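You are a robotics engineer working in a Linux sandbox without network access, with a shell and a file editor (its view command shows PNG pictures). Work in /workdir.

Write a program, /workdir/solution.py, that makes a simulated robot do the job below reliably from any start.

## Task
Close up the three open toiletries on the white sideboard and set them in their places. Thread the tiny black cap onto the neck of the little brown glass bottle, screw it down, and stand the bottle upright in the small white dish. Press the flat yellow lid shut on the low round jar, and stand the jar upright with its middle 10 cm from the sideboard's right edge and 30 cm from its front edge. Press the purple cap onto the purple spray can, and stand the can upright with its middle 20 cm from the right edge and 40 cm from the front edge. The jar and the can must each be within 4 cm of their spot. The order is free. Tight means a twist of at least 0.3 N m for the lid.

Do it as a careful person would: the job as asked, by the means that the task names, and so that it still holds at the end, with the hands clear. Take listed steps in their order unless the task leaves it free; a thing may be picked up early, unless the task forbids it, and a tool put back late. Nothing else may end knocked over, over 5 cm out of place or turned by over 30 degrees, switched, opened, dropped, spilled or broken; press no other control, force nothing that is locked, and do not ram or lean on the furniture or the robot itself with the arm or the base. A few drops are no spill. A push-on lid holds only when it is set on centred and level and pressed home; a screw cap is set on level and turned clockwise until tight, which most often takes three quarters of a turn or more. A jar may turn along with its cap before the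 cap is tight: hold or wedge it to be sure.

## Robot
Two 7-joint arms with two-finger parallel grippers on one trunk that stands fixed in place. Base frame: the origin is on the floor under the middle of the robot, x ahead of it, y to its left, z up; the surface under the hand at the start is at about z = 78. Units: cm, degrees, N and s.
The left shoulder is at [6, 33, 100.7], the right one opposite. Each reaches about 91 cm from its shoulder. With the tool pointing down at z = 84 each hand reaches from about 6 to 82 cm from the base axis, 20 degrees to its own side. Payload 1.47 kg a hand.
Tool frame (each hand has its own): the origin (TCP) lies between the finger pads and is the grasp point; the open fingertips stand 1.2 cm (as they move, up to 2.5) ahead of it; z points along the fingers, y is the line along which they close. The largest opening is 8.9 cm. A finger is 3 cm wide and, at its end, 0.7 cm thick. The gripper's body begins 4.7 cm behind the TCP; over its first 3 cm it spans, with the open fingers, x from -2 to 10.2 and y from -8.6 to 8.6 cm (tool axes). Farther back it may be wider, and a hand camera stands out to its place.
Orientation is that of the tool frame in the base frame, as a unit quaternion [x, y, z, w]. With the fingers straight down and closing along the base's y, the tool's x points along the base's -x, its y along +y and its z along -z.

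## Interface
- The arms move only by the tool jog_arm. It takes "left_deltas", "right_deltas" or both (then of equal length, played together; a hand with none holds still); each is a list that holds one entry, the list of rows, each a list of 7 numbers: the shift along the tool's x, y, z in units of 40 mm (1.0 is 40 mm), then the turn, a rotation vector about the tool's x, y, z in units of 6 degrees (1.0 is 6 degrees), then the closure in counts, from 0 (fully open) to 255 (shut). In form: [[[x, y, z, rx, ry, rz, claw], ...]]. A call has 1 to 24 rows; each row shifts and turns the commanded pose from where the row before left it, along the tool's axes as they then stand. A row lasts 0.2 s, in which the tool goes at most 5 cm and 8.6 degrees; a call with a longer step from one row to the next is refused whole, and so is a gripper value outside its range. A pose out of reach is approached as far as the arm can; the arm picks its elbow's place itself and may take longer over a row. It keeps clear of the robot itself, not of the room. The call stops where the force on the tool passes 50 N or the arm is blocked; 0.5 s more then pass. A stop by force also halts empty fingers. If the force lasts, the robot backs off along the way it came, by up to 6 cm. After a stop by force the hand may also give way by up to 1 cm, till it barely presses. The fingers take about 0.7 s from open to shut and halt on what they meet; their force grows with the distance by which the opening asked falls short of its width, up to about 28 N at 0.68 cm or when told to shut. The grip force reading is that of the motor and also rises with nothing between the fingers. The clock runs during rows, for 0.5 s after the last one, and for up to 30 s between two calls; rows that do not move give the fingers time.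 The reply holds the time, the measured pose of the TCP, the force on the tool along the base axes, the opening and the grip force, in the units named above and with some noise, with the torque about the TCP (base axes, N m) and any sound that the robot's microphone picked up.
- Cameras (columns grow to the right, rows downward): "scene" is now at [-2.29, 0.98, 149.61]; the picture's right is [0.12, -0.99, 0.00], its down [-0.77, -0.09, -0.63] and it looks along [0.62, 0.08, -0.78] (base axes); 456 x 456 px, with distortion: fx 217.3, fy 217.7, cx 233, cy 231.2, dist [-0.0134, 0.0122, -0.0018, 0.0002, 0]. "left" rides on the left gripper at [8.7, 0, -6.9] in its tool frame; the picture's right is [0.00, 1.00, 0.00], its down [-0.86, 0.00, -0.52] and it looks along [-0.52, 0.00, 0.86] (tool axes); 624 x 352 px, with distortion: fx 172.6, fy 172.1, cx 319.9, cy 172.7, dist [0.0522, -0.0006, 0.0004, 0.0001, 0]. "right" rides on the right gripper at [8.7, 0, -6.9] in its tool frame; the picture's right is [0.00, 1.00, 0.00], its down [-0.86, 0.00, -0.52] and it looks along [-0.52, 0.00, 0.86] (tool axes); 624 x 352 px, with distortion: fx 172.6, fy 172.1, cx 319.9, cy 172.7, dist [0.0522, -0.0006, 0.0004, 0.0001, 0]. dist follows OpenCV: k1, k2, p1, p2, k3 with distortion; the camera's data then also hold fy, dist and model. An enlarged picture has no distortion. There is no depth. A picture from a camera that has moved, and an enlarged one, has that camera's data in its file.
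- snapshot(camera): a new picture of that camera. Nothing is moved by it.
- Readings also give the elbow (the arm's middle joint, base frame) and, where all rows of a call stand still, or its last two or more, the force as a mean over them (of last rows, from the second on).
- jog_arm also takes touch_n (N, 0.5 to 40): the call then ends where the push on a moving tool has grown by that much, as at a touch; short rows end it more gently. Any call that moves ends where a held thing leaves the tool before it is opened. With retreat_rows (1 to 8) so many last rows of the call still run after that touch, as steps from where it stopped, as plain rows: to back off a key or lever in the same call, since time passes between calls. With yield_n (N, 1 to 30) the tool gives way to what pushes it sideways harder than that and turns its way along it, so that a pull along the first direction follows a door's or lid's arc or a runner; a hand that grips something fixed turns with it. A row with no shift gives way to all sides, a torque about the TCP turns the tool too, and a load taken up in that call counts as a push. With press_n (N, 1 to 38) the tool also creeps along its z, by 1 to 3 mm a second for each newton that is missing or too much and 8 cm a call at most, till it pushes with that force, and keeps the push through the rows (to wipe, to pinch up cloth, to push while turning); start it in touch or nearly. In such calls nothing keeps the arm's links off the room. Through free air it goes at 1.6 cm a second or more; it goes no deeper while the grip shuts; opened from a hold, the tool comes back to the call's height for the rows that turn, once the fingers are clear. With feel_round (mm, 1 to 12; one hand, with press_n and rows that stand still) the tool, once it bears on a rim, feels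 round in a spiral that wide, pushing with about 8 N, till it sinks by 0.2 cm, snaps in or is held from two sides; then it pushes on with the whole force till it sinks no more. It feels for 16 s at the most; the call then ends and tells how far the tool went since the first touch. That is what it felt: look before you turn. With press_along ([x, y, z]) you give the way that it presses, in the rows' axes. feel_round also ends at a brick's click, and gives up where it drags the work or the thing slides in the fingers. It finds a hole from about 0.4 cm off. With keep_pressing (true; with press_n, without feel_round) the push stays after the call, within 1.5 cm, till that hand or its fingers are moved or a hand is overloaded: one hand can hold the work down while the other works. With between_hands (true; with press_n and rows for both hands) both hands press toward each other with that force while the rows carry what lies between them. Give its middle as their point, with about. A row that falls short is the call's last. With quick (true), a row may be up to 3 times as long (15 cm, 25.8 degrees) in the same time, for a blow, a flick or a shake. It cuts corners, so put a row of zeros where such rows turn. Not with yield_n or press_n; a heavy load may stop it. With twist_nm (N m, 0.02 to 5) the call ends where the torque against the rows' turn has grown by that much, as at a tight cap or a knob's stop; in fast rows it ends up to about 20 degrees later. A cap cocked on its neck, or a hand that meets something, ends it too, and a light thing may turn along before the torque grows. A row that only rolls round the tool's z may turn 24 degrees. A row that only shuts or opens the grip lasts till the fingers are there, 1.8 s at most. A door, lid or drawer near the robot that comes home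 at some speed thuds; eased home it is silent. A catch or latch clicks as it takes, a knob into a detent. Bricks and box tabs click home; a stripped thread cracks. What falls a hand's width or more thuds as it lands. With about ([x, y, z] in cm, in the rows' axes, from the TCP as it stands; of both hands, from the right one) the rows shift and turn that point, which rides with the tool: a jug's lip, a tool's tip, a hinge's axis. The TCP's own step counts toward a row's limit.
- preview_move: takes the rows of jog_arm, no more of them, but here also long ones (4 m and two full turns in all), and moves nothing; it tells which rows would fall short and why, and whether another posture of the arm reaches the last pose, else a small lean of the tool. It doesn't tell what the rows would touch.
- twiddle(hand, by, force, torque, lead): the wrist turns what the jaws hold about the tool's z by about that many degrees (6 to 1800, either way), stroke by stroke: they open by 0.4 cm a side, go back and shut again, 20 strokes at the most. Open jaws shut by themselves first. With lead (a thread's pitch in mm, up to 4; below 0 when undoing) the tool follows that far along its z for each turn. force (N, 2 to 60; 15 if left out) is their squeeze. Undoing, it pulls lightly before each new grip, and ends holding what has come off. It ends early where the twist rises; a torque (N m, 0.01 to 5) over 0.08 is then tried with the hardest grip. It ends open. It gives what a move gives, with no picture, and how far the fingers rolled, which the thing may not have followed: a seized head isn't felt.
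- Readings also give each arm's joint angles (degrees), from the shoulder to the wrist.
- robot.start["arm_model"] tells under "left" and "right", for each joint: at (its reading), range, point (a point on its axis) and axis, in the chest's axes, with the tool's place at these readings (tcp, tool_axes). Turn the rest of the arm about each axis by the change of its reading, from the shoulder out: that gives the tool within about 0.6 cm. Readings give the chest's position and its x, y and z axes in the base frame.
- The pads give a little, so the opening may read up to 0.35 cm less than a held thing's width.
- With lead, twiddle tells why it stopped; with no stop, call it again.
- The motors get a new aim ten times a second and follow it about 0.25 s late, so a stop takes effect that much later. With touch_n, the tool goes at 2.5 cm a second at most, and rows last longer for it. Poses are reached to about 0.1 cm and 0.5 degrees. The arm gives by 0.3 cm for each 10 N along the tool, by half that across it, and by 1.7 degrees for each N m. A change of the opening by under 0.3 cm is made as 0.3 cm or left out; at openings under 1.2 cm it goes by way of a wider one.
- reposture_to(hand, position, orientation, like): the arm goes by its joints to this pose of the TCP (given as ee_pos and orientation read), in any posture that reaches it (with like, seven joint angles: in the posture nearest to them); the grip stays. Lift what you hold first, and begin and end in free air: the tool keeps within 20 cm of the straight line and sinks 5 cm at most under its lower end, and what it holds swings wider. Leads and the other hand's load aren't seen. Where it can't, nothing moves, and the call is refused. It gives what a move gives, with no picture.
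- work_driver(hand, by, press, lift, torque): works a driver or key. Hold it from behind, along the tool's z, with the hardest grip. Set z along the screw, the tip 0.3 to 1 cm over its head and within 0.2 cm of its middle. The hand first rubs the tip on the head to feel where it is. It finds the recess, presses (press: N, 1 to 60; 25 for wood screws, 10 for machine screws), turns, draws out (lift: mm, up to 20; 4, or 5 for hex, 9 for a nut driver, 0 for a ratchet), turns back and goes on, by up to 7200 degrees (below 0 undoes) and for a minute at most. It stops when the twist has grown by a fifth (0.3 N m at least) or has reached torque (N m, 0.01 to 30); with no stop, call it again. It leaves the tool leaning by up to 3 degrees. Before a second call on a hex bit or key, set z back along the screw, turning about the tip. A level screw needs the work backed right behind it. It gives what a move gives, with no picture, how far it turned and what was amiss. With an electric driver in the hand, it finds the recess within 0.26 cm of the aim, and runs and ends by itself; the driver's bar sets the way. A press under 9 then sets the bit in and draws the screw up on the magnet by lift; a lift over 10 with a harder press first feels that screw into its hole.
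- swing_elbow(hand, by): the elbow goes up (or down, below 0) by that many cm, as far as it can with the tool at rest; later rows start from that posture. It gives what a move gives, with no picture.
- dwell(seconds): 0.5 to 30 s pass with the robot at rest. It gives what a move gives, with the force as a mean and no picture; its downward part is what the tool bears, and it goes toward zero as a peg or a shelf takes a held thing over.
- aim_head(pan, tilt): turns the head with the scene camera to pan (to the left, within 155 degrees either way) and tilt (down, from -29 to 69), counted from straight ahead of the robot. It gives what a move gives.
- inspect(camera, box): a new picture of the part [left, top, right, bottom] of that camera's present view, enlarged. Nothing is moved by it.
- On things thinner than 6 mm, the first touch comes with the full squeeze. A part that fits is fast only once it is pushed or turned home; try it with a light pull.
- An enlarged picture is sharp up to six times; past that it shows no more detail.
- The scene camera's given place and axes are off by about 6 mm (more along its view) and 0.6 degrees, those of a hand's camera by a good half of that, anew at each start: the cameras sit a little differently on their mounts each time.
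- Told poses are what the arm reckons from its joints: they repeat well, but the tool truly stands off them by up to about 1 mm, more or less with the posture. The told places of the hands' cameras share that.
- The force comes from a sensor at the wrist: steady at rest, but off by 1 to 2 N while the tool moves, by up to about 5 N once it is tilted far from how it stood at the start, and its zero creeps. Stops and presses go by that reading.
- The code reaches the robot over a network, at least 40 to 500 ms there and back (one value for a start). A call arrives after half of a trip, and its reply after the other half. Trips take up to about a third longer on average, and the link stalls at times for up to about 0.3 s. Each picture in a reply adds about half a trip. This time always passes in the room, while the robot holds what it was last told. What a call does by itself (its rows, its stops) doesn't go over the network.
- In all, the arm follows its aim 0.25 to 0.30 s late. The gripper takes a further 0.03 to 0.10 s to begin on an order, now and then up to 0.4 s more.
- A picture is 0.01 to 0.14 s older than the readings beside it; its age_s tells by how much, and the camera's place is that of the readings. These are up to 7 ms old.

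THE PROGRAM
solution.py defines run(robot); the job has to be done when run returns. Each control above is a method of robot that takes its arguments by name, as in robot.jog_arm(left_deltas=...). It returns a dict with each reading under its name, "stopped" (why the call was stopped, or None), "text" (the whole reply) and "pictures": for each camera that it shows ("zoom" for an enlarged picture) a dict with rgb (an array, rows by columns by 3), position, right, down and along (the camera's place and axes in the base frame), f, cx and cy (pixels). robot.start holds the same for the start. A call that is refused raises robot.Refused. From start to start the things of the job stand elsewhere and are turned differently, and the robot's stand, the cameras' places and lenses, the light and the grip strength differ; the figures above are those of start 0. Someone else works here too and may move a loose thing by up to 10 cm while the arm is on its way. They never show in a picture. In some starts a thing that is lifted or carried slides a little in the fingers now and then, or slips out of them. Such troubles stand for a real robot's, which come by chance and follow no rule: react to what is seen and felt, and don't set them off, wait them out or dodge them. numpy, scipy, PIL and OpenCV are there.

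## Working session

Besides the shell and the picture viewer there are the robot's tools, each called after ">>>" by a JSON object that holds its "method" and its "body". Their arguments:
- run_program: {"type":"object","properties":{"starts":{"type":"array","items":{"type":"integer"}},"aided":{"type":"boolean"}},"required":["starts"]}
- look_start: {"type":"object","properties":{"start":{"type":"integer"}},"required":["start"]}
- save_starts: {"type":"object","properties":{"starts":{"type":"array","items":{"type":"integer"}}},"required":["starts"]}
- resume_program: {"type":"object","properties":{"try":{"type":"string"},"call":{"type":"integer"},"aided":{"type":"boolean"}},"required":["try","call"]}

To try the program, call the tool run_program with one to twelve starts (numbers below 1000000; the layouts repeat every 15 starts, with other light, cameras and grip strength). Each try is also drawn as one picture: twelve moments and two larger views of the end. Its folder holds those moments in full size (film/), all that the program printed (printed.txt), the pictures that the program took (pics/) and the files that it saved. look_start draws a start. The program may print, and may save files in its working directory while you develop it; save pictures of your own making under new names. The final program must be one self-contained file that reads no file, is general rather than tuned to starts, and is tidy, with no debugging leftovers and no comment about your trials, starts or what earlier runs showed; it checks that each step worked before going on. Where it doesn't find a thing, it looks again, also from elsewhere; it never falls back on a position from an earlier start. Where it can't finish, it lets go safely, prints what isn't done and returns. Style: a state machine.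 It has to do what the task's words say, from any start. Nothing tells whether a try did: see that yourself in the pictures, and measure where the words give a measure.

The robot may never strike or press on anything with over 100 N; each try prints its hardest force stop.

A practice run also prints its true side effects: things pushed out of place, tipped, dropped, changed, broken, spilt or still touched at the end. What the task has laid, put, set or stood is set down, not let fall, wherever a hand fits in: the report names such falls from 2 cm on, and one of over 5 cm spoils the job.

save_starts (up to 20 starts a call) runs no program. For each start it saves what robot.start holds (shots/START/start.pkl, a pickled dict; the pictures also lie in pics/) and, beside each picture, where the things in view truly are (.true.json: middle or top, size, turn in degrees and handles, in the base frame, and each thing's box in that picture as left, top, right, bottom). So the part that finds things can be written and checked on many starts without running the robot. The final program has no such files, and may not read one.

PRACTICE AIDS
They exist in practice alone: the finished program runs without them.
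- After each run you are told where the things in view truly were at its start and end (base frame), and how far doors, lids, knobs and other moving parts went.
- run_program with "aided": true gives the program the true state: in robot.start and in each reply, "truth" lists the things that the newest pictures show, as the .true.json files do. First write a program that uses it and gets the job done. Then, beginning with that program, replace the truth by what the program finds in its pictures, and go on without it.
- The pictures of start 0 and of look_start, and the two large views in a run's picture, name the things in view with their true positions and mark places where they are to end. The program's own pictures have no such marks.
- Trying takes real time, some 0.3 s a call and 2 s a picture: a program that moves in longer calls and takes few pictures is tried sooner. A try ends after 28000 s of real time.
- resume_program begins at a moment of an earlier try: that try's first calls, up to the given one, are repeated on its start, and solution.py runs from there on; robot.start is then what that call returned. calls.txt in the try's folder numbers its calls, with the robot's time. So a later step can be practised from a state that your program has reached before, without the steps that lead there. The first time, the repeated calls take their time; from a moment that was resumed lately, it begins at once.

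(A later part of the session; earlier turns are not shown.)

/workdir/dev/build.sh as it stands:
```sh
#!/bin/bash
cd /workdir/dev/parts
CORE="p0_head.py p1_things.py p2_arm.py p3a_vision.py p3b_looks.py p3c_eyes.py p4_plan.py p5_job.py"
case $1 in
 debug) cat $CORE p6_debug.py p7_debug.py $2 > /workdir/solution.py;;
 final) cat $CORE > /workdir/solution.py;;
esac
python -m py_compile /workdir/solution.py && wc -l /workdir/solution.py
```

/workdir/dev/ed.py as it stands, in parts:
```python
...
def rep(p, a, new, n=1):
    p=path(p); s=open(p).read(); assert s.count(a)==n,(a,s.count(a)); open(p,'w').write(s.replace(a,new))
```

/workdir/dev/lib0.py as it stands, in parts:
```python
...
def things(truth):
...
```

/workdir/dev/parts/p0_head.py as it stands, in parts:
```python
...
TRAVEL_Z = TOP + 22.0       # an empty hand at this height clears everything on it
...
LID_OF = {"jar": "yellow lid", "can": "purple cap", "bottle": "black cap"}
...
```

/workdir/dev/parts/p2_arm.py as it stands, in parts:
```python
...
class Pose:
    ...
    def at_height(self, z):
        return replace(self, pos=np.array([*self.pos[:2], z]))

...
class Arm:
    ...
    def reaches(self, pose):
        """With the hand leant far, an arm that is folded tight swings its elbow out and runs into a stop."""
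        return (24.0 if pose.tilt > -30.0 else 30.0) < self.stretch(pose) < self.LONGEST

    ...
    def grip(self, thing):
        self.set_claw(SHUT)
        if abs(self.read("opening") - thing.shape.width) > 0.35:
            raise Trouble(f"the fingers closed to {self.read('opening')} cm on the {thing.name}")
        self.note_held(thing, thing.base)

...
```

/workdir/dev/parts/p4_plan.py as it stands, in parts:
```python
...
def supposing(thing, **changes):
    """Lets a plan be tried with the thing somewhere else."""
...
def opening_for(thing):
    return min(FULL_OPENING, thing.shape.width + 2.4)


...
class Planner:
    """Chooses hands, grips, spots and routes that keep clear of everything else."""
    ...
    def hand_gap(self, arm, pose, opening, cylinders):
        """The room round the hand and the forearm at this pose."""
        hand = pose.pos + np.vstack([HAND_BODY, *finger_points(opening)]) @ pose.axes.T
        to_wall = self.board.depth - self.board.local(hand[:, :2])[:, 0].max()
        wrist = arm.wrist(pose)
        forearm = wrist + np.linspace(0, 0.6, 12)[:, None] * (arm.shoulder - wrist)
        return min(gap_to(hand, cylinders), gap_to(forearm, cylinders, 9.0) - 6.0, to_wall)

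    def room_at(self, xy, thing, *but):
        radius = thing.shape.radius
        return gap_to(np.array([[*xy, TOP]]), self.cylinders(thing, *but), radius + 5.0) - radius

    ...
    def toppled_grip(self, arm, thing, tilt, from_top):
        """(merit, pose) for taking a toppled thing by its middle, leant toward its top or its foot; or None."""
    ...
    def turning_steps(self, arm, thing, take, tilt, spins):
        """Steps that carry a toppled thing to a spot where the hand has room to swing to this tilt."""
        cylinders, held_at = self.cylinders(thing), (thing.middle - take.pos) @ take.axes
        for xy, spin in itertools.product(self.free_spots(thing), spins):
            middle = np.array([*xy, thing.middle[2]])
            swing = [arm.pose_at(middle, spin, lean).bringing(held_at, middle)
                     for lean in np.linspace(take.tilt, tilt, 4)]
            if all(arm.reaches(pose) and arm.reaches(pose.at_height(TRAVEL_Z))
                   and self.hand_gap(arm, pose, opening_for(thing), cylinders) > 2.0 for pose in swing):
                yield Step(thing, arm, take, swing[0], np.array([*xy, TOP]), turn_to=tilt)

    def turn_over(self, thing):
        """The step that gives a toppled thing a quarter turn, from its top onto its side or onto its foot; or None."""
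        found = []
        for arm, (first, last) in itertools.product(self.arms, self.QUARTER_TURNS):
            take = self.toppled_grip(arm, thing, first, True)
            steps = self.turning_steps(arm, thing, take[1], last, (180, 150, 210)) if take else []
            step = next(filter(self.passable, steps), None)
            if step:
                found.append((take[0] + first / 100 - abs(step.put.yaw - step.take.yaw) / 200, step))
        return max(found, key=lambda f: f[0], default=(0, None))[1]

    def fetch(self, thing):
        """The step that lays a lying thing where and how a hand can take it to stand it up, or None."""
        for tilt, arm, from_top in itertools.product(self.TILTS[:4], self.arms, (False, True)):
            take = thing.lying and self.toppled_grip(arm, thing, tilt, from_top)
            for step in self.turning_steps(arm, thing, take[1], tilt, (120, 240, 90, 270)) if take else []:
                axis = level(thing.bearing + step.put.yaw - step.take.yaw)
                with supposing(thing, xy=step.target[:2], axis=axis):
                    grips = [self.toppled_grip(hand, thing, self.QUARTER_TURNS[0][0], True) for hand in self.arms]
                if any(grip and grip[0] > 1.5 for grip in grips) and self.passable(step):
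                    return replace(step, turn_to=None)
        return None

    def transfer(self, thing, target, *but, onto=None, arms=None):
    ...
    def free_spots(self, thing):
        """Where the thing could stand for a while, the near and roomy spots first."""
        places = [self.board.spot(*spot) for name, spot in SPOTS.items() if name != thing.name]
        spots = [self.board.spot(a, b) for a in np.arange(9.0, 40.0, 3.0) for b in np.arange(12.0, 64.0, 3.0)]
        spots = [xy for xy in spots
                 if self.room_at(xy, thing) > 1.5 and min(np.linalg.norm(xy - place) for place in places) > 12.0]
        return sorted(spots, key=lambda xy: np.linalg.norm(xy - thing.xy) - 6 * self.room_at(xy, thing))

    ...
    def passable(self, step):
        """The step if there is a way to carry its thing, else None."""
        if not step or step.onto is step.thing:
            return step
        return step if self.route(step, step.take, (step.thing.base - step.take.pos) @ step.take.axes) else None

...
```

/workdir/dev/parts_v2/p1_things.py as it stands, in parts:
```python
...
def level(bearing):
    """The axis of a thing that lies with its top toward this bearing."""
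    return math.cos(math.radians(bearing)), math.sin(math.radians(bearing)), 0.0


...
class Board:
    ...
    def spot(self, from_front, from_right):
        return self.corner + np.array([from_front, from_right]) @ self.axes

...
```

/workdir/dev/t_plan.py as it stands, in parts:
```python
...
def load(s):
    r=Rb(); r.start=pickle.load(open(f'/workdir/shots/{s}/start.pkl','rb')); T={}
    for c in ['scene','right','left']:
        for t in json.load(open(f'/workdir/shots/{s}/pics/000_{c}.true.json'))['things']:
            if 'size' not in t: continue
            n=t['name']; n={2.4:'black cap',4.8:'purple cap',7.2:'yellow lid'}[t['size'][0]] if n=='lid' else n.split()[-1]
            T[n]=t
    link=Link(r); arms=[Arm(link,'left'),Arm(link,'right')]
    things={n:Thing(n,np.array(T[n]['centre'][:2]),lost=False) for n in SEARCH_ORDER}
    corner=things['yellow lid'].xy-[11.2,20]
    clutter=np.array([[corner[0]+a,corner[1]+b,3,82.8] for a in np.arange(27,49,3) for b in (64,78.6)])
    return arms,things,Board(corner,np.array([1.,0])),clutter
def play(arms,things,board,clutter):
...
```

```bash
cd /workdir/dev; cat > t_fetch.py <<'EOF'
import sys
from t_plan import *
rng=np.random.default_rng(int(sys.argv[1]))
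for k in range(int(sys.argv[2])):
    s=int(rng.integers(15)); arms,things,board,clutter=load(s)
    name=['can','bottle','purple cap','black cap'][k%4]
    if k==0 and sys.argv[1]=='0': s=0; arms,things,board,clutter=load(0); xy=np.array([83.3,-19.7]); b=23
    else:
        while True:
            xy=board.spot(rng.uniform(8,52),rng.uniform(8,60)); b=rng.uniform(0,360)
            t=replace(things[name],xy=xy,axis=level(b),closed=name in LID_OF)
            if Planner(arms,things,board,clutter).room_at(xy,t,things[name])>0: break
    t=things[name]; t.xy=xy; t.axis=level(b)
    if name in LID_OF: t.closed=t.fast=True
    print(s,name,xy.round(),round(b),play(arms,things,board,clutter),flush=True)
EOF
(timeout 550 python t_fetch.py 0 16 > /tmp/f0.txt 2>&1 &) ; timeout 550 python t_fetch.py 1 16 > /tmp/f1.txt 2>&1; sleep 5; cat /tmp/f0.txt /tmp/f1.txt
```

```text
0 can [ 83. -20.] 23 3s canR-25fetch>50,21 canL25turn>59,21 canR-25 yel+R jarR botL>56,0 bla+R botL-62
7 can [ 85. -20.] 342 2s canR-35fetch>47,16 canL25turn>59,16 canR-25 yel+R jarR botL>53,7 bla+R botR-62
7 bottle [57. -5.] 298 6s pur+L yel+R botLfetch>56,1 botL25turn>53,4 canR-35 jarR botR-62
3 purple cap [ 72. -26.] 271 5s purRfetch>61,-8 purRfetch>61,-8 purRfetch>61,-8 purRfetch>61,-8 purRfetch>61,-8 purRfetch>61,-8 purRfetch>61,-8 purRfetch>61,-8 purRfetch>61,-8 purRfetch>61,-8 purRfetch>61,-8 purRfetch>61,-8 purRfetch>61,-8 purRfetch>61,-8 purRfetch>61,-8 purRfetch>61,-8
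6 black cap [66. -5.] 284 2s pur+L canR-25 yel+R jarR blaRfetch>65,-3 blaL25turn>50,0 botL>53,9 bla+R botL-35
1 can [90. 11.] 195 3s yel+R jarR-15 botR-15>58,-8 bla+R botL-35 STUCK {'can': [90.0, 11.0]}
4 bottle [ 56. -16.] 224 4s pur+L yel+L botR25turn>34,15 canR jarR botL-35
6 purple cap [70. 26.] 14 7s yel+R jarR botL>44,-3 bla+R botL-35 STUCK {'can': [54.0, 23.0]}
11 black cap [56. -8.] 22 2s pur+L canR yel+R jarR blaLfetch>55,-7 blaL25turn>49,-1 botR-15>52,-10 bla+R botR-62
6 can [ 76. -14.] 295 3s yel+R jarR botL>53,9 bla+R botL-35 STUCK {'can': [76.0, -14.0]}
9 bottle [ 73. -12.] 29 6s pur+L yel+R botR-15fetch>63,0 botL25turn>57,15 canR-15 jarR botL-25
3 purple cap [86. 19.] 170 5s yel+R jarR STUCK {'can': [52.0, 24.0], 'bottle': [61.0, 6.0]}
12 black cap [ 45. -22.] 232 2s pur+R canR yel+R jarR blaR25turn>49,3 botR>43,-3 bla+R botL-35
3 can [76. 15.] 347 2s canL-15fetch>52,19 canL25turn>58,19 canR-25 yel+R jarR botL>58,7 bla+R botR-35
10 bottle [51. -1.] 9 5s pur+L yel+R botL25turn>49,-1 canR-15 jarR botR-25
7 purple cap [83. 16.] 319 13s purL-35fetch>53,16 purLfetch>53,16 purLfetch>53,16 purLfetch>53,16 purLfetch>53,16 purLfetch>53,16 purLfetch>53,16 purLfetch>53,16 purLfetch>53,16 purLfetch>53,16 purLfetch>53,16 purLfetch>53,16 purLfetch>53,16 purLfetch>53,16 purLfetch>53,16 purLfetch>53,16
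10 black cap [ 62. -19.] 277 2s pur+L yel+R jarR blaR25turn>49,2 canR-15 botR>49,-10 bla+R botR-25
```

```bash
cd /workdir/dev; cat ed.py; cat > e22.py <<'EOF'
from ed import *
rep('p4_plan.py','''    def fetch(self, thing):
        """The step that lays a lying thing where and how a hand can take it to stand it up, or None."""
        for tilt, arm, from_top in itertools.product(self.TILTS[:4], self.arms, (False, True)):
            take = thing.lying and self.toppled_grip(arm, thing, tilt, from_top)
            for step in self.turning_steps(arm, thing, take[1], tilt, (120, 240, 90, 270)) if take else []:
                axis = level(thing.bearing + step.put.yaw - step.take.yaw)
                with supposing(thing, xy=step.target[:2], axis=axis):
                    grips = [self.toppled_grip(hand, thing, self.QUARTER_TURNS[0][0], True) for hand in self.arms]
                if any(grip and grip[0] > 1.5 for grip in grips) and self.passable(step):
                    return replace(step, turn_to=None)
        return None
''','''    def lies_handy(self, thing, merit):
        """Whether a hand can take the lying thing so as to stand it up."""
        grips = [self.toppled_grip(arm, thing, self.QUARTER_TURNS[0][0], True) for arm in self.arms]
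        return any(grip and grip[0] > merit for grip in grips)

    def fetch(self, thing):
        """The step that lays a lying thing where and how it is handy, or None."""
        if not thing.lying or self.lies_handy(thing, 1.0):
            return None
        for tilt, arm, from_top in itertools.product(self.TILTS[:4], self.arms, (False, True)):
            take = self.toppled_grip(arm, thing, tilt, from_top)
            for step in self.turning_steps(arm, thing, take[1], tilt, (120, 240, 90, 270)) if take else []:
                with supposing(thing, xy=step.target[:2], axis=level(thing.bearing + step.put.yaw - step.take.yaw)):
                    handy = self.lies_handy(thing, 1.5)
                if handy and self.passable(step):
                    return replace(step, turn_to=None)
        return None
''')
EOF
python e22.py && ./build.sh final && (timeout 500 python t_fetch.py 0 16 > /tmp/f0.txt 2>&1 &) ; timeout 500 python t_fetch.py 1 16 > /tmp/f1.txt 2>&1; sleep 20; cat /tmp/f0.txt /tmp/f1.txt | cut -c1-200
```

```text
P='/workdir/dev/parts/'
import glob
def path(p): return glob.glob(P+p+'*')[0]
def sub(p, a, b, new):
    p=path(p); s=open(p).read(); assert s.count(a)==1,(a,s.count(a)); i=s.index(a); j=s.index(b,i) if b else len(s); open(p,'w').write(s[:i]+new+s[j:])
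def rep(p, a, new, n=1):
    p=path(p); s=open(p).read(); assert s.count(a)==n,(a,s.count(a)); open(p,'w').write(s.replace(a,new))
1667 /workdir/solution.py
0 can [ 83. -20.] 23 4s canR-25fetch>50,21 canL25turn>59,21 canR-25 yel+R jarR botL>56,0 bla+R botL-62
7 can [ 85. -20.] 342 4s canR-35fetch>47,16 canL25turn>59,16 canR-25 yel+R jarR botL>53,7 bla+R botR-62
7 bottle [57. -5.] 298 9s pur+L yel+R botLfetch>56,1 botL25turn>53,4 canR-35 jarR botR-62
3 purple cap [ 72. -26.] 271 138s yel+R jarR>61,-23 purRfetch>64,-8 jarR purRfetch>61,-8 purR25turn>58,-11 canL>49,16 pur+R canR-25 botL>58,7 bla+R botR-35
6 black cap [66. -5.] 284 3s pur+L canR-25 yel+R jarR blaRfetch>65,-3 blaL25turn>50,0 botL>53,9 bla+R botL-35
1 can [90. 11.] 195 4s yel+R jarR-15 botR-15>58,-8 bla+R botL-35 STUCK {'can': [90.0, 11.0]}
4 bottle [ 56. -16.] 224 8s pur+L yel+L botR25turn>34,15 canR jarR botL-35
6 purple cap [70. 26.] 14 10s yel+R jarR botL>44,-3 bla+R botL-35 STUCK {'can': [54.0, 23.0]}
11 black cap [56. -8.] 22 3s pur+L canR yel+R jarR blaLfetch>55,-7 blaL25turn>49,-1 botR-15>52,-10 bla+R botR-62
6 can [ 76. -14.] 295 5s yel+R jarR botL>53,9 bla+R botL-35 STUCK {'can': [76.0, -14.0]}
9 bottle [ 73. -12.] 29 9s pur+L yel+R botR-15fetch>63,0 botL25turn>57,15 canR-15 jarR botL-25
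3 purple cap [86. 19.] 170 8s yel+R jarR STUCK {'can': [52.0, 24.0], 'bottle': [61.0, 6.0]}
12 black cap [ 45. -22.] 232 3s pur+R canR yel+R jarR blaR25turn>49,3 botR>43,-3 bla+R botL-35
3 can [76. 15.] 347 3s canL-15fetch>52,19 canL25turn>58,19 canR-25 yel+R jarR botL>58,7 bla+R botR-35
10 bottle [51. -1.] 9 8s pur+L yel+R botL25turn>49,-1 canR-15 jarR botR-25
7 purple cap [83. 16.] 319 6s purL-35fetch>53,16 yel+R jarR purL25turn>44,-8 pur+L canR-35 botL>53,7 bla+R botR-62
10 black cap [ 62. -19.] 277 2s pur+L yel+R jarR blaR25turn>49,2 canR-15 botR>49,-10 bla+R botR-25
```

```bash
cd /workdir/dev; cat > t_turn.py <<'EOF'
from t_plan import *
import collections
for s in (3,7,11,0):
    arms,things,board,clutter=load(s)
    for name in ('purple cap','black cap','can'):
        t=things[name]
        with supposing(t,axis=level(0.0),closed=name=='can'):
            P=Planner(arms,things,board,clutter); out=[]
            for arm in arms:
                take=None
                for b in range(0,360,30):
                    t.axis=level(b); take=take or P.toppled_grip(arm,t,25.0,True)
                if not take: out.append('-'); continue
                out.append({sp:len(list(P.turning_steps(arm,t,take[1],-65.0,(sp,)))) for sp in (90,120,150,180,210,240,270)})
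            print(s,name,len(P.free_spots(t)),[list(o.values()) if o!='-' else o for o in out])
EOF
python t_turn.py
```

```text
3 purple cap 61 [[0, 0, 0, 0, 0, 1, 0], [0, 0, 0, 0, 0, 0, 2]]
3 black cap 97 [[0, 0, 0, 0, 1, 1, 1], [0, 1, 0, 0, 0, 6, 2]]
3 can 17 [[10, 9, 1, 0, 1, 9, 13], [0, 0, 0, 0, 0, 0, 0]]
7 purple cap 72 [[13, 5, 0, 0, 0, 6, 14], [0, 0, 0, 0, 0, 1, 3]]
7 black cap 104 [[0, 0, 0, 0, 0, 0, 1], [1, 0, 0, 0, 0, 2, 1]]
7 can 41 [[11, 2, 0, 0, 1, 4, 13], [0, 0, 0, 0, 0, 1, 2]]
11 purple cap 87 [[4, 0, 0, 0, 2, 8, 6], [1, 1, 0, 0, 0, 11, 8]]
11 black cap 110 [[0, 0, 0, 0, 1, 26, 5], [1, 0, 0, 0, 3, 7, 0]]
11 can 58 [[12, 5, 2, 0, 4, 14, 13], [19, 18, 2, 0, 4, 32, 48]]
0 purple cap 76 [[0, 0, 0, 0, 0, 0, 0], [0, 0, 0, 0, 0, 0, 1]]
0 black cap 111 [[0, 0, 0, 0, 0, 1, 1], [0, 0, 0, 0, 0, 3, 3]]
0 can 41 [[12, 4, 0, 0, 1, 1, 13], [0, 0, 0, 0, 0, 0, 2]]
```

```bash
cd /workdir/dev; cat > e23.py <<'EOF'
from ed import *
rep('p4_plan.py','''            if all(arm.reaches(pose) and arm.reaches(pose.at_height(TRAVEL_Z))
                   and self.hand_gap(arm, pose, opening_for(thing), cylinders) > 2.0 for pose in swing):
''','''            if arm.reaches(swing[-1].at_height(TRAVEL_Z)) and all(
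                    arm.reaches(pose) and self.hand_gap(arm, pose, opening_for(thing), cylinders) > 2.0
                    for pose in swing):
''')
rep('p4_plan.py','''            steps = self.turning_steps(arm, thing, take[1], last, (180, 150, 210)) if take else []
''','''            steps = self.turning_steps(arm, thing, take[1], last, (180, 210, 150, 240, 120)) if take else []
''')
rep('p4_plan.py','''        for xy, spin in itertools.product(self.free_spots(thing), spins):
''','''        for spin, xy in itertools.product(spins, self.free_spots(thing)):
''')
EOF
python e23.py && ./build.sh final && python t_turn.py; (timeout 400 python t_fetch.py 0 16 > /tmp/f0.txt 2>&1 &) ; timeout 400 python t_fetch.py 1 16 > /tmp/f1.txt 2>&1; sleep 20; cat /tmp/f0.txt /tmp/f1.txt | cut -c1-200
```

```text
1668 /workdir/solution.py
3 purple cap 61 [[0, 0, 0, 0, 0, 1, 0], [0, 0, 0, 0, 1, 0, 2]]
3 black cap 97 [[0, 0, 0, 1, 4, 1, 1], [0, 1, 0, 0, 0, 6, 2]]
3 can 17 [[10, 9, 1, 0, 1, 9, 13], [0, 0, 0, 0, 0, 1, 0]]
7 purple cap 72 [[13, 5, 0, 0, 0, 6, 14], [0, 0, 0, 1, 3, 5, 3]]
7 black cap 104 [[0, 0, 0, 0, 0, 0, 1], [1, 0, 0, 0, 0, 2, 1]]
7 can 41 [[11, 2, 0, 0, 1, 4, 13], [0, 0, 0, 1, 1, 5, 2]]
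11 purple cap 87 [[4, 0, 0, 2, 6, 11, 6], [1, 1, 0, 0, 7, 13, 8]]
11 black cap 110 [[0, 0, 0, 0, 1, 28, 5], [1, 0, 0, 0, 9, 10, 0]]
11 can 58 [[12, 9, 7, 7, 11, 18, 13], [19, 22, 10, 2, 19, 43, 48]]
0 purple cap 76 [[0, 0, 0, 0, 0, 0, 0], [0, 0, 0, 0, 1, 2, 1]]
0 black cap 111 [[0, 0, 0, 0, 0, 1, 1], [0, 0, 0, 0, 1, 3, 3]]
0 can 41 [[12, 4, 0, 0, 1, 1, 13], [0, 0, 0, 0, 0, 1, 2]]
0 can [ 83. -20.] 23 5s canR-25fetch>50,21 canL25turn>59,21 canR-25 yel+R jarR botL>56,0 bla+R botL-62
7 can [ 85. -20.] 342 6s canR-35fetch>47,16 canL25turn>59,16 canR-25 yel+R jarR botL>53,7 bla+R botR-62
7 bottle [57. -5.] 298 15s pur+L yel+R botLfetch>50,-2 botL25turn>56,4 canR-35 jarR botR-62
3 purple cap [ 72. -26.] 271 8s yel+R purR25turn>49,-23 jarR canL>49,16 pur+R canR-25 botL>58,7 bla+R botR-35
6 black cap [66. -5.] 284 5s pur+L canR-25 yel+R jarR blaRfetch>65,-3 blaL25turn>50,-6 botL>53,9 bla+R botL-35
1 can [90. 11.] 195 7s yel+R jarR-15 botR-15>58,-8 bla+R botL-35 STUCK {'can': [90.0, 11.0]}
4 bottle [ 56. -16.] 224 13s pur+L yel+L botR25turn>34,15 canR jarR botL-35
6 purple cap [70. 26.] 14 17s yel+R jarR botL>44,-3 bla+R botL-35 STUCK {'can': [54.0, 23.0]}
11 black cap [56. -8.] 22 4s pur+L canR yel+R jarR blaLfetch>55,-4 blaR25turn>55,-1 botR-15>52,-10 bla+R botR-62
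6 can [ 76. -14.] 295 6s yel+R jarR botL>53,9 bla+R botL-35 STUCK {'can': [76.0, -14.0]}
9 bottle [ 73. -12.] 29 12s pur+L yel+R botR-15fetch>63,0 botL25turn>60,21 canR-15 jarR botL-25
3 purple cap [86. 19.] 170 11s yel+R jarR STUCK {'can': [52.0, 24.0], 'bottle': [61.0, 6.0]}
12 black cap [ 45. -22.] 232 4s pur+R canR yel+R jarR blaR25turn>55,0 botL>43,0 bla+R botL-35
3 can [76. 15.] 347 3s canL-15fetch>52,19 canL25turn>58,19 canR-25 yel+R jarR botL>58,7 bla+R botR-35
10 bottle [51. -1.] 9 8s pur+L yel+R botL25turn>52,-1 canR-15 jarR botR-25
7 purple cap [83. 16.] 319 3s purL-35fetch>50,16 purL25turn>47,16 pur+L canR-35 yel+R jarR botL>53,7 bla+R botR-62
10 black cap [ 62. -19.] 277 3s pur+L yel+R jarR blaR25turn>52,2 canR-15 botR>49,-10 bla+R botR-25
```

```bash
cd /workdir/dev; ./build.sh debug
```

```text
1768 /workdir/solution.py
```

>>> {"method": "run_program", "body": {"starts": [7001,7065,7,12,0,11], "aided": true}}

```text
start 7001: the program ran to its end; ended at 1069 s after 384 calls; force stops 0; side effects: none; picture: runs/045_start7001/film.png
truly, at the start (base frame, cm): oil dropper bottle middle [56.9, -22.3, 82.0], turned 148.0 degrees; trinket dish middle [82.3, -12.1, 79.2], turned -22.0 degrees; body butter jar middle [47.4, -17.1, 80.5], turned -107.0 degrees; white sideboard top top [58.0, 35.0, 78.0], turned -90.0 degrees; hair spray can middle [45.7, 16.3, 85.7], turned -168.0 degrees; lid middle [36.0, 10.0, 80.1], turned -90.0 degrees; lid middle [37.0, -5.0, 78.9], turned -90.0 degrees; lid middle [36.0, -20.0, 78.5], turned -90.0 degrees
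truly, at the end (base frame, cm): oil dropper bottle middle [45.6, -7.5, 82.0], turned 16.0 degrees; trinket dish middle [82.3, -12.1, 79.2], turned -22.0 degrees; body butter jar middle [54.4, -30.4, 80.5], turned 145.0 degrees; white sideboard top top [58.0, 35.0, 78.0], turned -90.0 degrees; hair spray can middle [64.3, -20.4, 85.7], turned 152.0 degrees; lid middle [54.4, -30.4, 82.8], turned 159.0 degrees; lid middle [64.3, -20.4, 92.4], turned -130.0 degrees; lid middle [45.6, -7.5, 85.5], turned 147.0 degrees; hairbrush middle [61.3, 38.6, 79.6], turned 9.0 degrees
truly, parts that move: sideboard right door turns from 0 (shut) to 88 (open) degrees: 0 at the start, 0 to 0 on the way, 0 at the end; sideboard top drawer slides from 0 (shut) to 400 (open) mm: 0 at the start, 0 to 0 on the way, 0 at the end
CARRY: the right arm did not get there: it fell short
SURVEY: the right arm did not get there: it fell short
SURVEY: the right arm did not get there: it fell short
SURVEY: the right arm did not get there: it fell short
CHOOSE: there is no room to put the bottle down
CHOOSE: there is no room to put the bottle down
CHOOSE: there is no room to put the bottle down
CHOOSE: there is no room to put the bottle down
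CHOOSE: there is no room to put the bottle down
CHOOSE: there is no room to put the bottle down
CHOOSE: there is no room to put the bottle down
CHOOSE: there is no room to put the bottle down
CHOOSE: there is no room to put the bottle down
CHOOSE: there is no room to put the bottle down
CHOOSE: there is no room to put the bottle down
CHOOSE: there is no room to put the bottle down
CHOOSE: there is no room to put the bottle down
CHOOSE: there is no room to put the bottle down
CHOOSE: there is no room to put the bottle down
CHOOSE: there is no room to put the bottle down
CHOOSE: there is no room to put the bottle down
CHOOSE: there is no room to put the bottle down
CHOOSE: there is no room to put the bottle down
CHOOSE: there is no room to put the bottle down
CHOOSE: there is no room to put the bottle down
CHOOSE: there is no room to put the bottle down
CHOOSE: there is no room to put the bottle down
CHOOSE: there is no room to put the bottle down
CHOOSE: there is no room to put the bottle down
CHOOSE: there is no room to put the bottle down
Not done: the bottle is not in its place.

start 7065: the program ran to its end; ended at 671 s after 339 calls; force stops 0; side effects: none; picture: runs/045_start7065/film.png
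truly, at the start (base frame, cm): oil dropper bottle middle [59.1, 6.8, 82.0], turned 58.0 degrees; trinket dish middle [89.4, 16.0, 79.2], turned -151.0 degrees; body butter jar middle [59.4, -11.3, 80.5], turned 25.0 degrees; white sideboard top top [68.0, 45.0, 78.0], turned -90.0 degrees; hair spray can middle [46.3, 27.9, 85.7], turned 94.0 degrees; lid middle [46.0, 20.0, 80.1], turned -90.0 degrees; lid middle [46.0, -10.0, 78.5], turned -90.0 degrees; lid middle [47.0, 5.0, 78.9], turned -90.0 degrees
truly, at the end (base frame, cm): oil dropper bottle middle [89.6, 15.8, 82.8], turned 63.0 degrees; trinket dish middle [89.4, 16.0, 79.2], turned -151.0 degrees; body butter jar middle [64.6, -20.1, 80.5], turned 16.0 degrees; white sideboard top top [68.0, 45.0, 78.0], turned -90.0 degrees; hair spray can middle [74.3, -9.7, 85.7], turned 62.0 degrees; tail comb middle [39.5, -57.0, 75.9], turned -82.0 degrees
truly, parts that move: sideboard right door turns from 0 (shut) to 88 (open) degrees: 0 at the start, 0 to 0 on the way, 0 at the end; sideboard top drawer slides from 0 (shut) to 400 (open) mm: 0 at the start, 0 to 0 on the way, 0 at the end
CARRY: the purple cap left the fingers
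The can is set down to be taken anew: it slid in the fingers.
All three are closed and stand in their places.

start 7: the program ran to its end; ended at 540 s after 276 calls; force stops 0; side effects: none; picture: runs/045_start7/film.png
truly, at the start (base frame, cm): oil dropper bottle middle [56.7, 3.5, 82.0], turned -157.0 degrees; trinket dish middle [86.7, -2.1, 79.2], turned 2.0 degrees; body butter jar middle [57.0, -14.0, 80.5], turned -150.0 degrees; white sideboard top top [68.0, 40.0, 78.0], turned -90.0 degrees; hair spray can middle [69.3, 12.7, 85.7], turned -3.0 degrees; lid middle [46.0, 15.0, 80.1], turned -90.0 degrees; lid middle [46.0, -15.0, 78.5], turned -90.0 degrees; lid middle [47.0, 0.0, 78.9], turned -90.0 degrees
truly, at the end (base frame, cm): oil dropper bottle middle [86.7, -2.1, 82.8], turned 165.0 degrees; trinket dish middle [86.7, -2.1, 79.2], turned 2.0 degrees; body butter jar middle [64.7, -24.8, 80.5], turned -163.0 degrees; white sideboard top top [68.0, 40.0, 78.0], turned -90.0 degrees; hair spray can middle [74.8, -14.8, 85.7], turned -24.0 degrees; tail comb middle [39.5, -62.0, 75.9], turned -82.0 degrees; lid middle [64.7, -24.8, 82.8], turned -112.0 degrees
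truly, parts that move: sideboard right door turns from 0 (shut) to 88 (open) degrees: 0 at the start, 0 to 0 on the way, 0 at the end; sideboard top drawer slides from 0 (shut) to 400 (open) mm: 0 at the start, 0 to 0 on the way, 0 at the end
All three are closed and stand in their places.

start 12: the program ran to its end; ended at 527 s after 278 calls; force stops 0; side effects: none; picture: runs/045_start12/film.png
truly, at the start (base frame, cm): oil dropper bottle middle [29.7, 1.4, 82.0], turned -19.0 degrees; trinket dish middle [84.3, 20.9, 79.2], turned -145.0 degrees; body butter jar middle [47.5, -12.6, 80.5], turned -135.0 degrees; white sideboard top top [58.0, 45.0, 78.0], turned -90.0 degrees; hair spray can middle [39.3, -1.2, 85.7], turned 42.0 degrees; lid middle [36.0, -10.0, 78.5], turned -90.0 degrees; lid middle [37.0, 5.0, 78.9], turned -90.0 degrees; lid middle [36.0, 20.0, 80.1], turned -90.0 degrees
truly, at the end (base frame, cm): oil dropper bottle middle [84.5, 21.3, 82.8], turned 66.0 degrees; trinket dish middle [84.3, 20.9, 79.2], turned -145.0 degrees; body butter jar middle [54.5, -20.2, 80.5], turned -146.0 degrees; white sideboard top top [58.0, 45.0, 78.0], turned -90.0 degrees; hair spray can middle [64.4, -10.3, 85.7], turned 20.0 degrees; lid middle [54.5, -20.2, 82.8], turned -112.0 degrees; tail comb middle [29.5, -57.0, 75.9], turned -82.0 degrees
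truly, parts that move: sideboard top drawer slides from 0 (shut) to 400 (open) mm: 0 at the start, 0 to 0 on the way, 0 at the end; sideboard right door turns from 0 (shut) to 88 (open) degrees: 0 at the start, 0 to 0 on the way, 0 at the end
All three are closed and stand in their places.

start 0: the program ran to its end; ended at 656 s after 336 calls; force stops 0; side effects: none; picture: runs/045_start0/film.png
truly, at the start (base frame, cm): oil dropper bottle middle [59.1, 6.8, 82.0], turned 58.0 degrees; trinket dish middle [89.4, 16.0, 79.2], turned -151.0 degrees; body butter jar middle [59.4, -11.3, 80.5], turned 25.0 degrees; white sideboard top top [68.0, 45.0, 78.0], turned -90.0 degrees; hair spray can middle [46.3, 27.9, 85.7], turned 94.0 degrees; lid middle [46.0, -10.0, 78.5], turned -90.0 degrees; lid middle [47.0, 5.0, 78.9], turned -90.0 degrees; lid middle [46.0, 20.0, 80.1], turned -90.0 degrees
truly, at the end (base frame, cm): oil dropper bottle middle [89.6, 15.9, 82.8], turned 63.0 degrees; trinket dish middle [89.4, 16.0, 79.2], turned -151.0 degrees; body butter jar middle [64.4, -19.9, 80.5], turned 15.0 degrees; white sideboard top top [68.0, 45.0, 78.0], turned -90.0 degrees; hair spray can middle [74.6, -9.8, 85.7], turned 58.0 degrees; tail comb middle [39.5, -57.0, 75.9], turned -82.0 degrees
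truly, parts that move: sideboard right door turns from 0 (shut) to 88 (open) degrees: 0 at the start, 0 to 0 on the way, 0 at the end; sideboard top drawer slides from 0 (shut) to 400 (open) mm: 0 at the start, 0 to 0 on the way, 0 at the end
CARRY: the purple cap left the fingers
All three are closed and stand in their places.

start 11: the program ran to its end; ended at 529 s after 281 calls; force stops 0; side effects: none; picture: runs/045_start11/film.png
truly, at the start (base frame, cm): oil dropper bottle middle [56.9, -22.3, 82.0], turned 148.0 degrees; trinket dish middle [82.3, -12.1, 79.2], turned -22.0 degrees; body butter jar middle [47.4, -17.1, 80.5], turned -107.0 degrees; white sideboard top top [58.0, 35.0, 78.0], turned -90.0 degrees; hair spray can middle [45.7, 16.3, 85.7], turned -168.0 degrees; lid middle [36.0, 10.0, 80.1], turned -90.0 degrees; lid middle [36.0, -20.0, 78.5], turned -90.0 degrees; lid middle [37.0, -5.0, 78.9], turned -90.0 degrees; hairbrush middle [62.4, 24.0, 79.6], turned 1.0 degrees; hair clump middle [69.6, 24.2, 81.4]
truly, at the end (base frame, cm): oil dropper bottle middle [82.5, -12.1, 82.8], turned 94.0 degrees; trinket dish middle [82.3, -12.1, 79.2], turned -22.0 degrees; body butter jar middle [54.7, -29.8, 80.5], turned 148.0 degrees; white sideboard top top [58.0, 35.0, 78.0], turned -90.0 degrees; hair spray can middle [64.5, -19.8, 85.7], turned 153.0 degrees; lid middle [54.7, -29.8, 82.8], turned 161.0 degrees; lid middle [64.5, -19.8, 92.4], turned -128.0 degrees; hairbrush middle [61.3, 38.6, 79.6], turned 9.0 degrees
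truly, parts that move: sideboard right door turns from 0 (shut) to 88 (open) degrees: 0 at the start, 0 to 0 on the way, 0 at the end; sideboard top drawer slides from 0 (shut) to 400 (open) mm: 0 at the start, 0 to 0 on the way, 0 at the end
All three are closed and stand in their places.
```

```bash
cd /workdir; grep -n "STATE\|TROUBLE" runs/045_start7001/log.txt | tail -75 | head -22 | cut -c1-170; cat dev/jl.py; python - <<'EOF'
import pickle
s=pickle.load(open('/workdir/shots/0/start.pkl','rb'))
m=s['arm_model']['right']
print({k:v for k,v in m.items()})
EOF
```

```text
1084:@ STATE choose 739.9 
1085:@ TROUBLE there is no room to put the bottle down
1086:@ STATE recover 739.9 
1090:@ STATE survey 755.7 
1095:@ STATE choose 755.7 
1096:@ TROUBLE there is no room to put the bottle down
1097:@ STATE recover 755.7 
1101:@ STATE survey 769.2 
1106:@ STATE choose 769.2 
1107:@ TROUBLE there is no room to put the bottle down
1108:@ STATE recover 769.2 
1112:@ STATE survey 783.6 
1117:@ STATE choose 783.6 
1118:@ TROUBLE there is no room to put the bottle down
1119:@ STATE recover 783.6 
1123:@ STATE survey 801.4 
1128:@ STATE choose 801.4 
1129:@ TROUBLE there is no room to put the bottle down
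1130:@ STATE recover 801.4 
1134:@ STATE survey 818.9 
1139:@ STATE choose 818.9 
1140:@ TROUBLE there is no room to put the bottle down
import re,sys
L=open('/workdir/runs/%s/log.txt'%sys.argv[1]).read().split('\n'); a,b=map(int,sys.argv[2:4]); n=0
for i,l in enumerate(L):
    if l.startswith('#'): n=int(l.split()[0][1:])
    if not a<=n<=b: continue
    if l.startswith('@') and not l.startswith(('@ search','@ STATE choose')): print(l[:120])
    if l.startswith('#') and 'inspect' not in l:
        m=re.search(r"'time_s': ([\d.]+), 'ee_pos': (\[[^]]*\]), 'wrist_force': (\[[^]]*\]).*'opening': ([\d.]+).*'joint angles': (\[[^]]*\])",L[i+1])
        why=re.search(r"\(row.*?degrees\)",L[i+2]) if i+2<len(L) else None
        if m: print('  ',l.split()[0],'L' if 'left' in l else 'R',re.sub(r".*'(\d+) rows sum (.*) claw.*",r'\1 \2',l)[:52] if 'rows' in l else l.split()[1],m[1],m[2],*([m[3],m[4]] if len(sys.argv)>4 else [[round(x) for x in eval(m[5])]]),why[0] if why else '','STOP' if "'stopped': None" not in L[i+1] else '')
{'at': [53.32, -17.63, -14.85, 114.88, -4.49, 82.21, -140.23], 'range': [[-175.0, 175.0], [-116.0, 118.0], [-175.0, 175.0], [-3.0, 181.0], [-175.0, 175.0], [-95.0, 178.0], [-175.0, 175.0]], 'point': [[6.0, -33.0, 0.0], [6.0, -33.0, 0.0], [0.7, -40.12, 27.92], [4.67, -37.04, 29.46], [31.95, -15.14, 32.48], [31.95, -15.14, 32.48], [37.8, -10.28, 22.78]], 'axis': [[0.0, 0.0, 1.0], [-0.802, 0.5973, 0.0], [-0.1809, -0.2429, 0.9531], [-0.6293, 0.7733, 0.0776], [0.7618, 0.6335, -0.1355], [-0.6394, 0.7689, 0.0], [0.0001, 0.0, -1.0]], 'slides': [False, False, False, False, False, False, False], 'tcp': [37.8, -10.28, 7.8], 'tool_axes': [[-1.0, 0.0004, -0.0001], [0.0004, 1.0, 0.0], [0.0001, 0.0, -1.0]]}
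```

```bash
cd /workdir; cat dev/kin.py; cat dev/wind.py
```

```text
def axis_turn(a, t):
    K = np.array([[0, -a[2], a[1]], [a[2], 0, -a[0]], [-a[1], a[0], 0]])
    return np.eye(3) + math.sin(t) * K + (1 - math.cos(t)) * K @ K

class Kin:
    def __init__(s, start, h):
        m = start['arm_model'][h]
        s.at = np.array(m['at']); s.lim = np.array(m['range'])
        s.origin = np.array(start['chest position'])
        s.pt = np.array(m['point']) + s.origin
        s.ax = np.array(m['axis']); s.ax /= np.linalg.norm(s.ax, axis=1)[:, None]
        s.tcp = np.array(m['tcp']) + s.origin
        s.R = Rot.from_matrix(np.array(m['tool_axes']).T).as_matrix()
    def fk(s, q):
        R = np.eye(3); t = np.zeros(3); P = []; A = []
        for p, a, d in zip(s.pt, s.ax, np.radians(q - s.at)):
            P.append(R @ p + t); A.append(R @ a)
            M = axis_turn(a, d)
            t = t + R @ (p - M @ p); R = R @ M
        return R @ s.tcp + t, R @ s.R, np.array(P), np.array(A)
    def ik(s, p, R, q, it=60, pull=None):
        q = np.array(q, float)
        for i in range(it):
            p0, R0, P, A = s.fk(q)
            e = np.r_[(p - p0) / 30, Rot.from_matrix(R @ R0.T).as_rotvec()]
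            if np.abs(e).max() < 1e-3: return q, True
            J = np.vstack([np.cross(A, p0 - P).T / 30, A.T])
            dq = J.T @ np.linalg.solve(J @ J.T + 1e-3 * np.eye(6), e)
            dq *= min(1, 0.3 / np.abs(dq).max())
            q = np.clip(q + np.degrees(dq), s.lim[:, 0], s.lim[:, 1])
        return q, False
import re,glob,ast,sys
rows=[]
for run in sorted(sum((glob.glob('/workdir/runs/'+p) for p in sys.argv[1:]),[])):
    try: L=open(run+'/log.txt').read().split('\n')
    except OSError: continue
    st='';cur=None
    for i,l in enumerate(L):
        if l.startswith('@ STATE'):
            st=l.split()[2]
            if st=='approach':
                m=re.search(r"\('([a-z ]+)', '(\w+)', ([-\d.]+), (\[.*?\])",l); cur=dict(run=run[14:],thing=m[1],side=m[2],tilt=float(m[3]),target=m[4],q=[],take=None,high=None); rows.append(cur)
        if l.startswith('#') and 'inspect' not in l and cur and cur['side'] in l and i+1<len(L):
            m=re.search(r"'ee_pos': (\[[^]]*\]).*'joint angles': (\[[^]]*\])",L[i+1])
            if m:
                q=ast.literal_eval(m[2]); p=ast.literal_eval(m[1])
                if st=='approach' and abs(p[2]-100)<.5: cur['high']=q
                if st=='take': cur['take']=q; cur['pos']=p
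                if st in('carry','set_down','set_lid_on'): cur['q'].append(q)
rows=[r for r in rows if r['take'] and r['q'] and r['high']]
print(len(rows))
seen=set()
for r in rows:
    top=max(r['q'],key=lambda q:abs(q[0])); key=(r['thing'],r['side'],r['tilt'],round(r['pos'][0]/3),round(r['pos'][1]/3),round(top[0]/25))
    if (abs(top[0])>85 or r['take'][3]>140) and key not in seen and r['tilt']<=0:
        seen.add(key); f=lambda q:[round(x) for x in q[:4]]
        print(r['run'],r['thing'],r['side'][0],r['tilt'],[round(x) for x in r['pos'][:2]],r['target'],'high',f(r['high']),'take',f(r['take']),'max',f(top),'end',f(r['q'][-1]))
```

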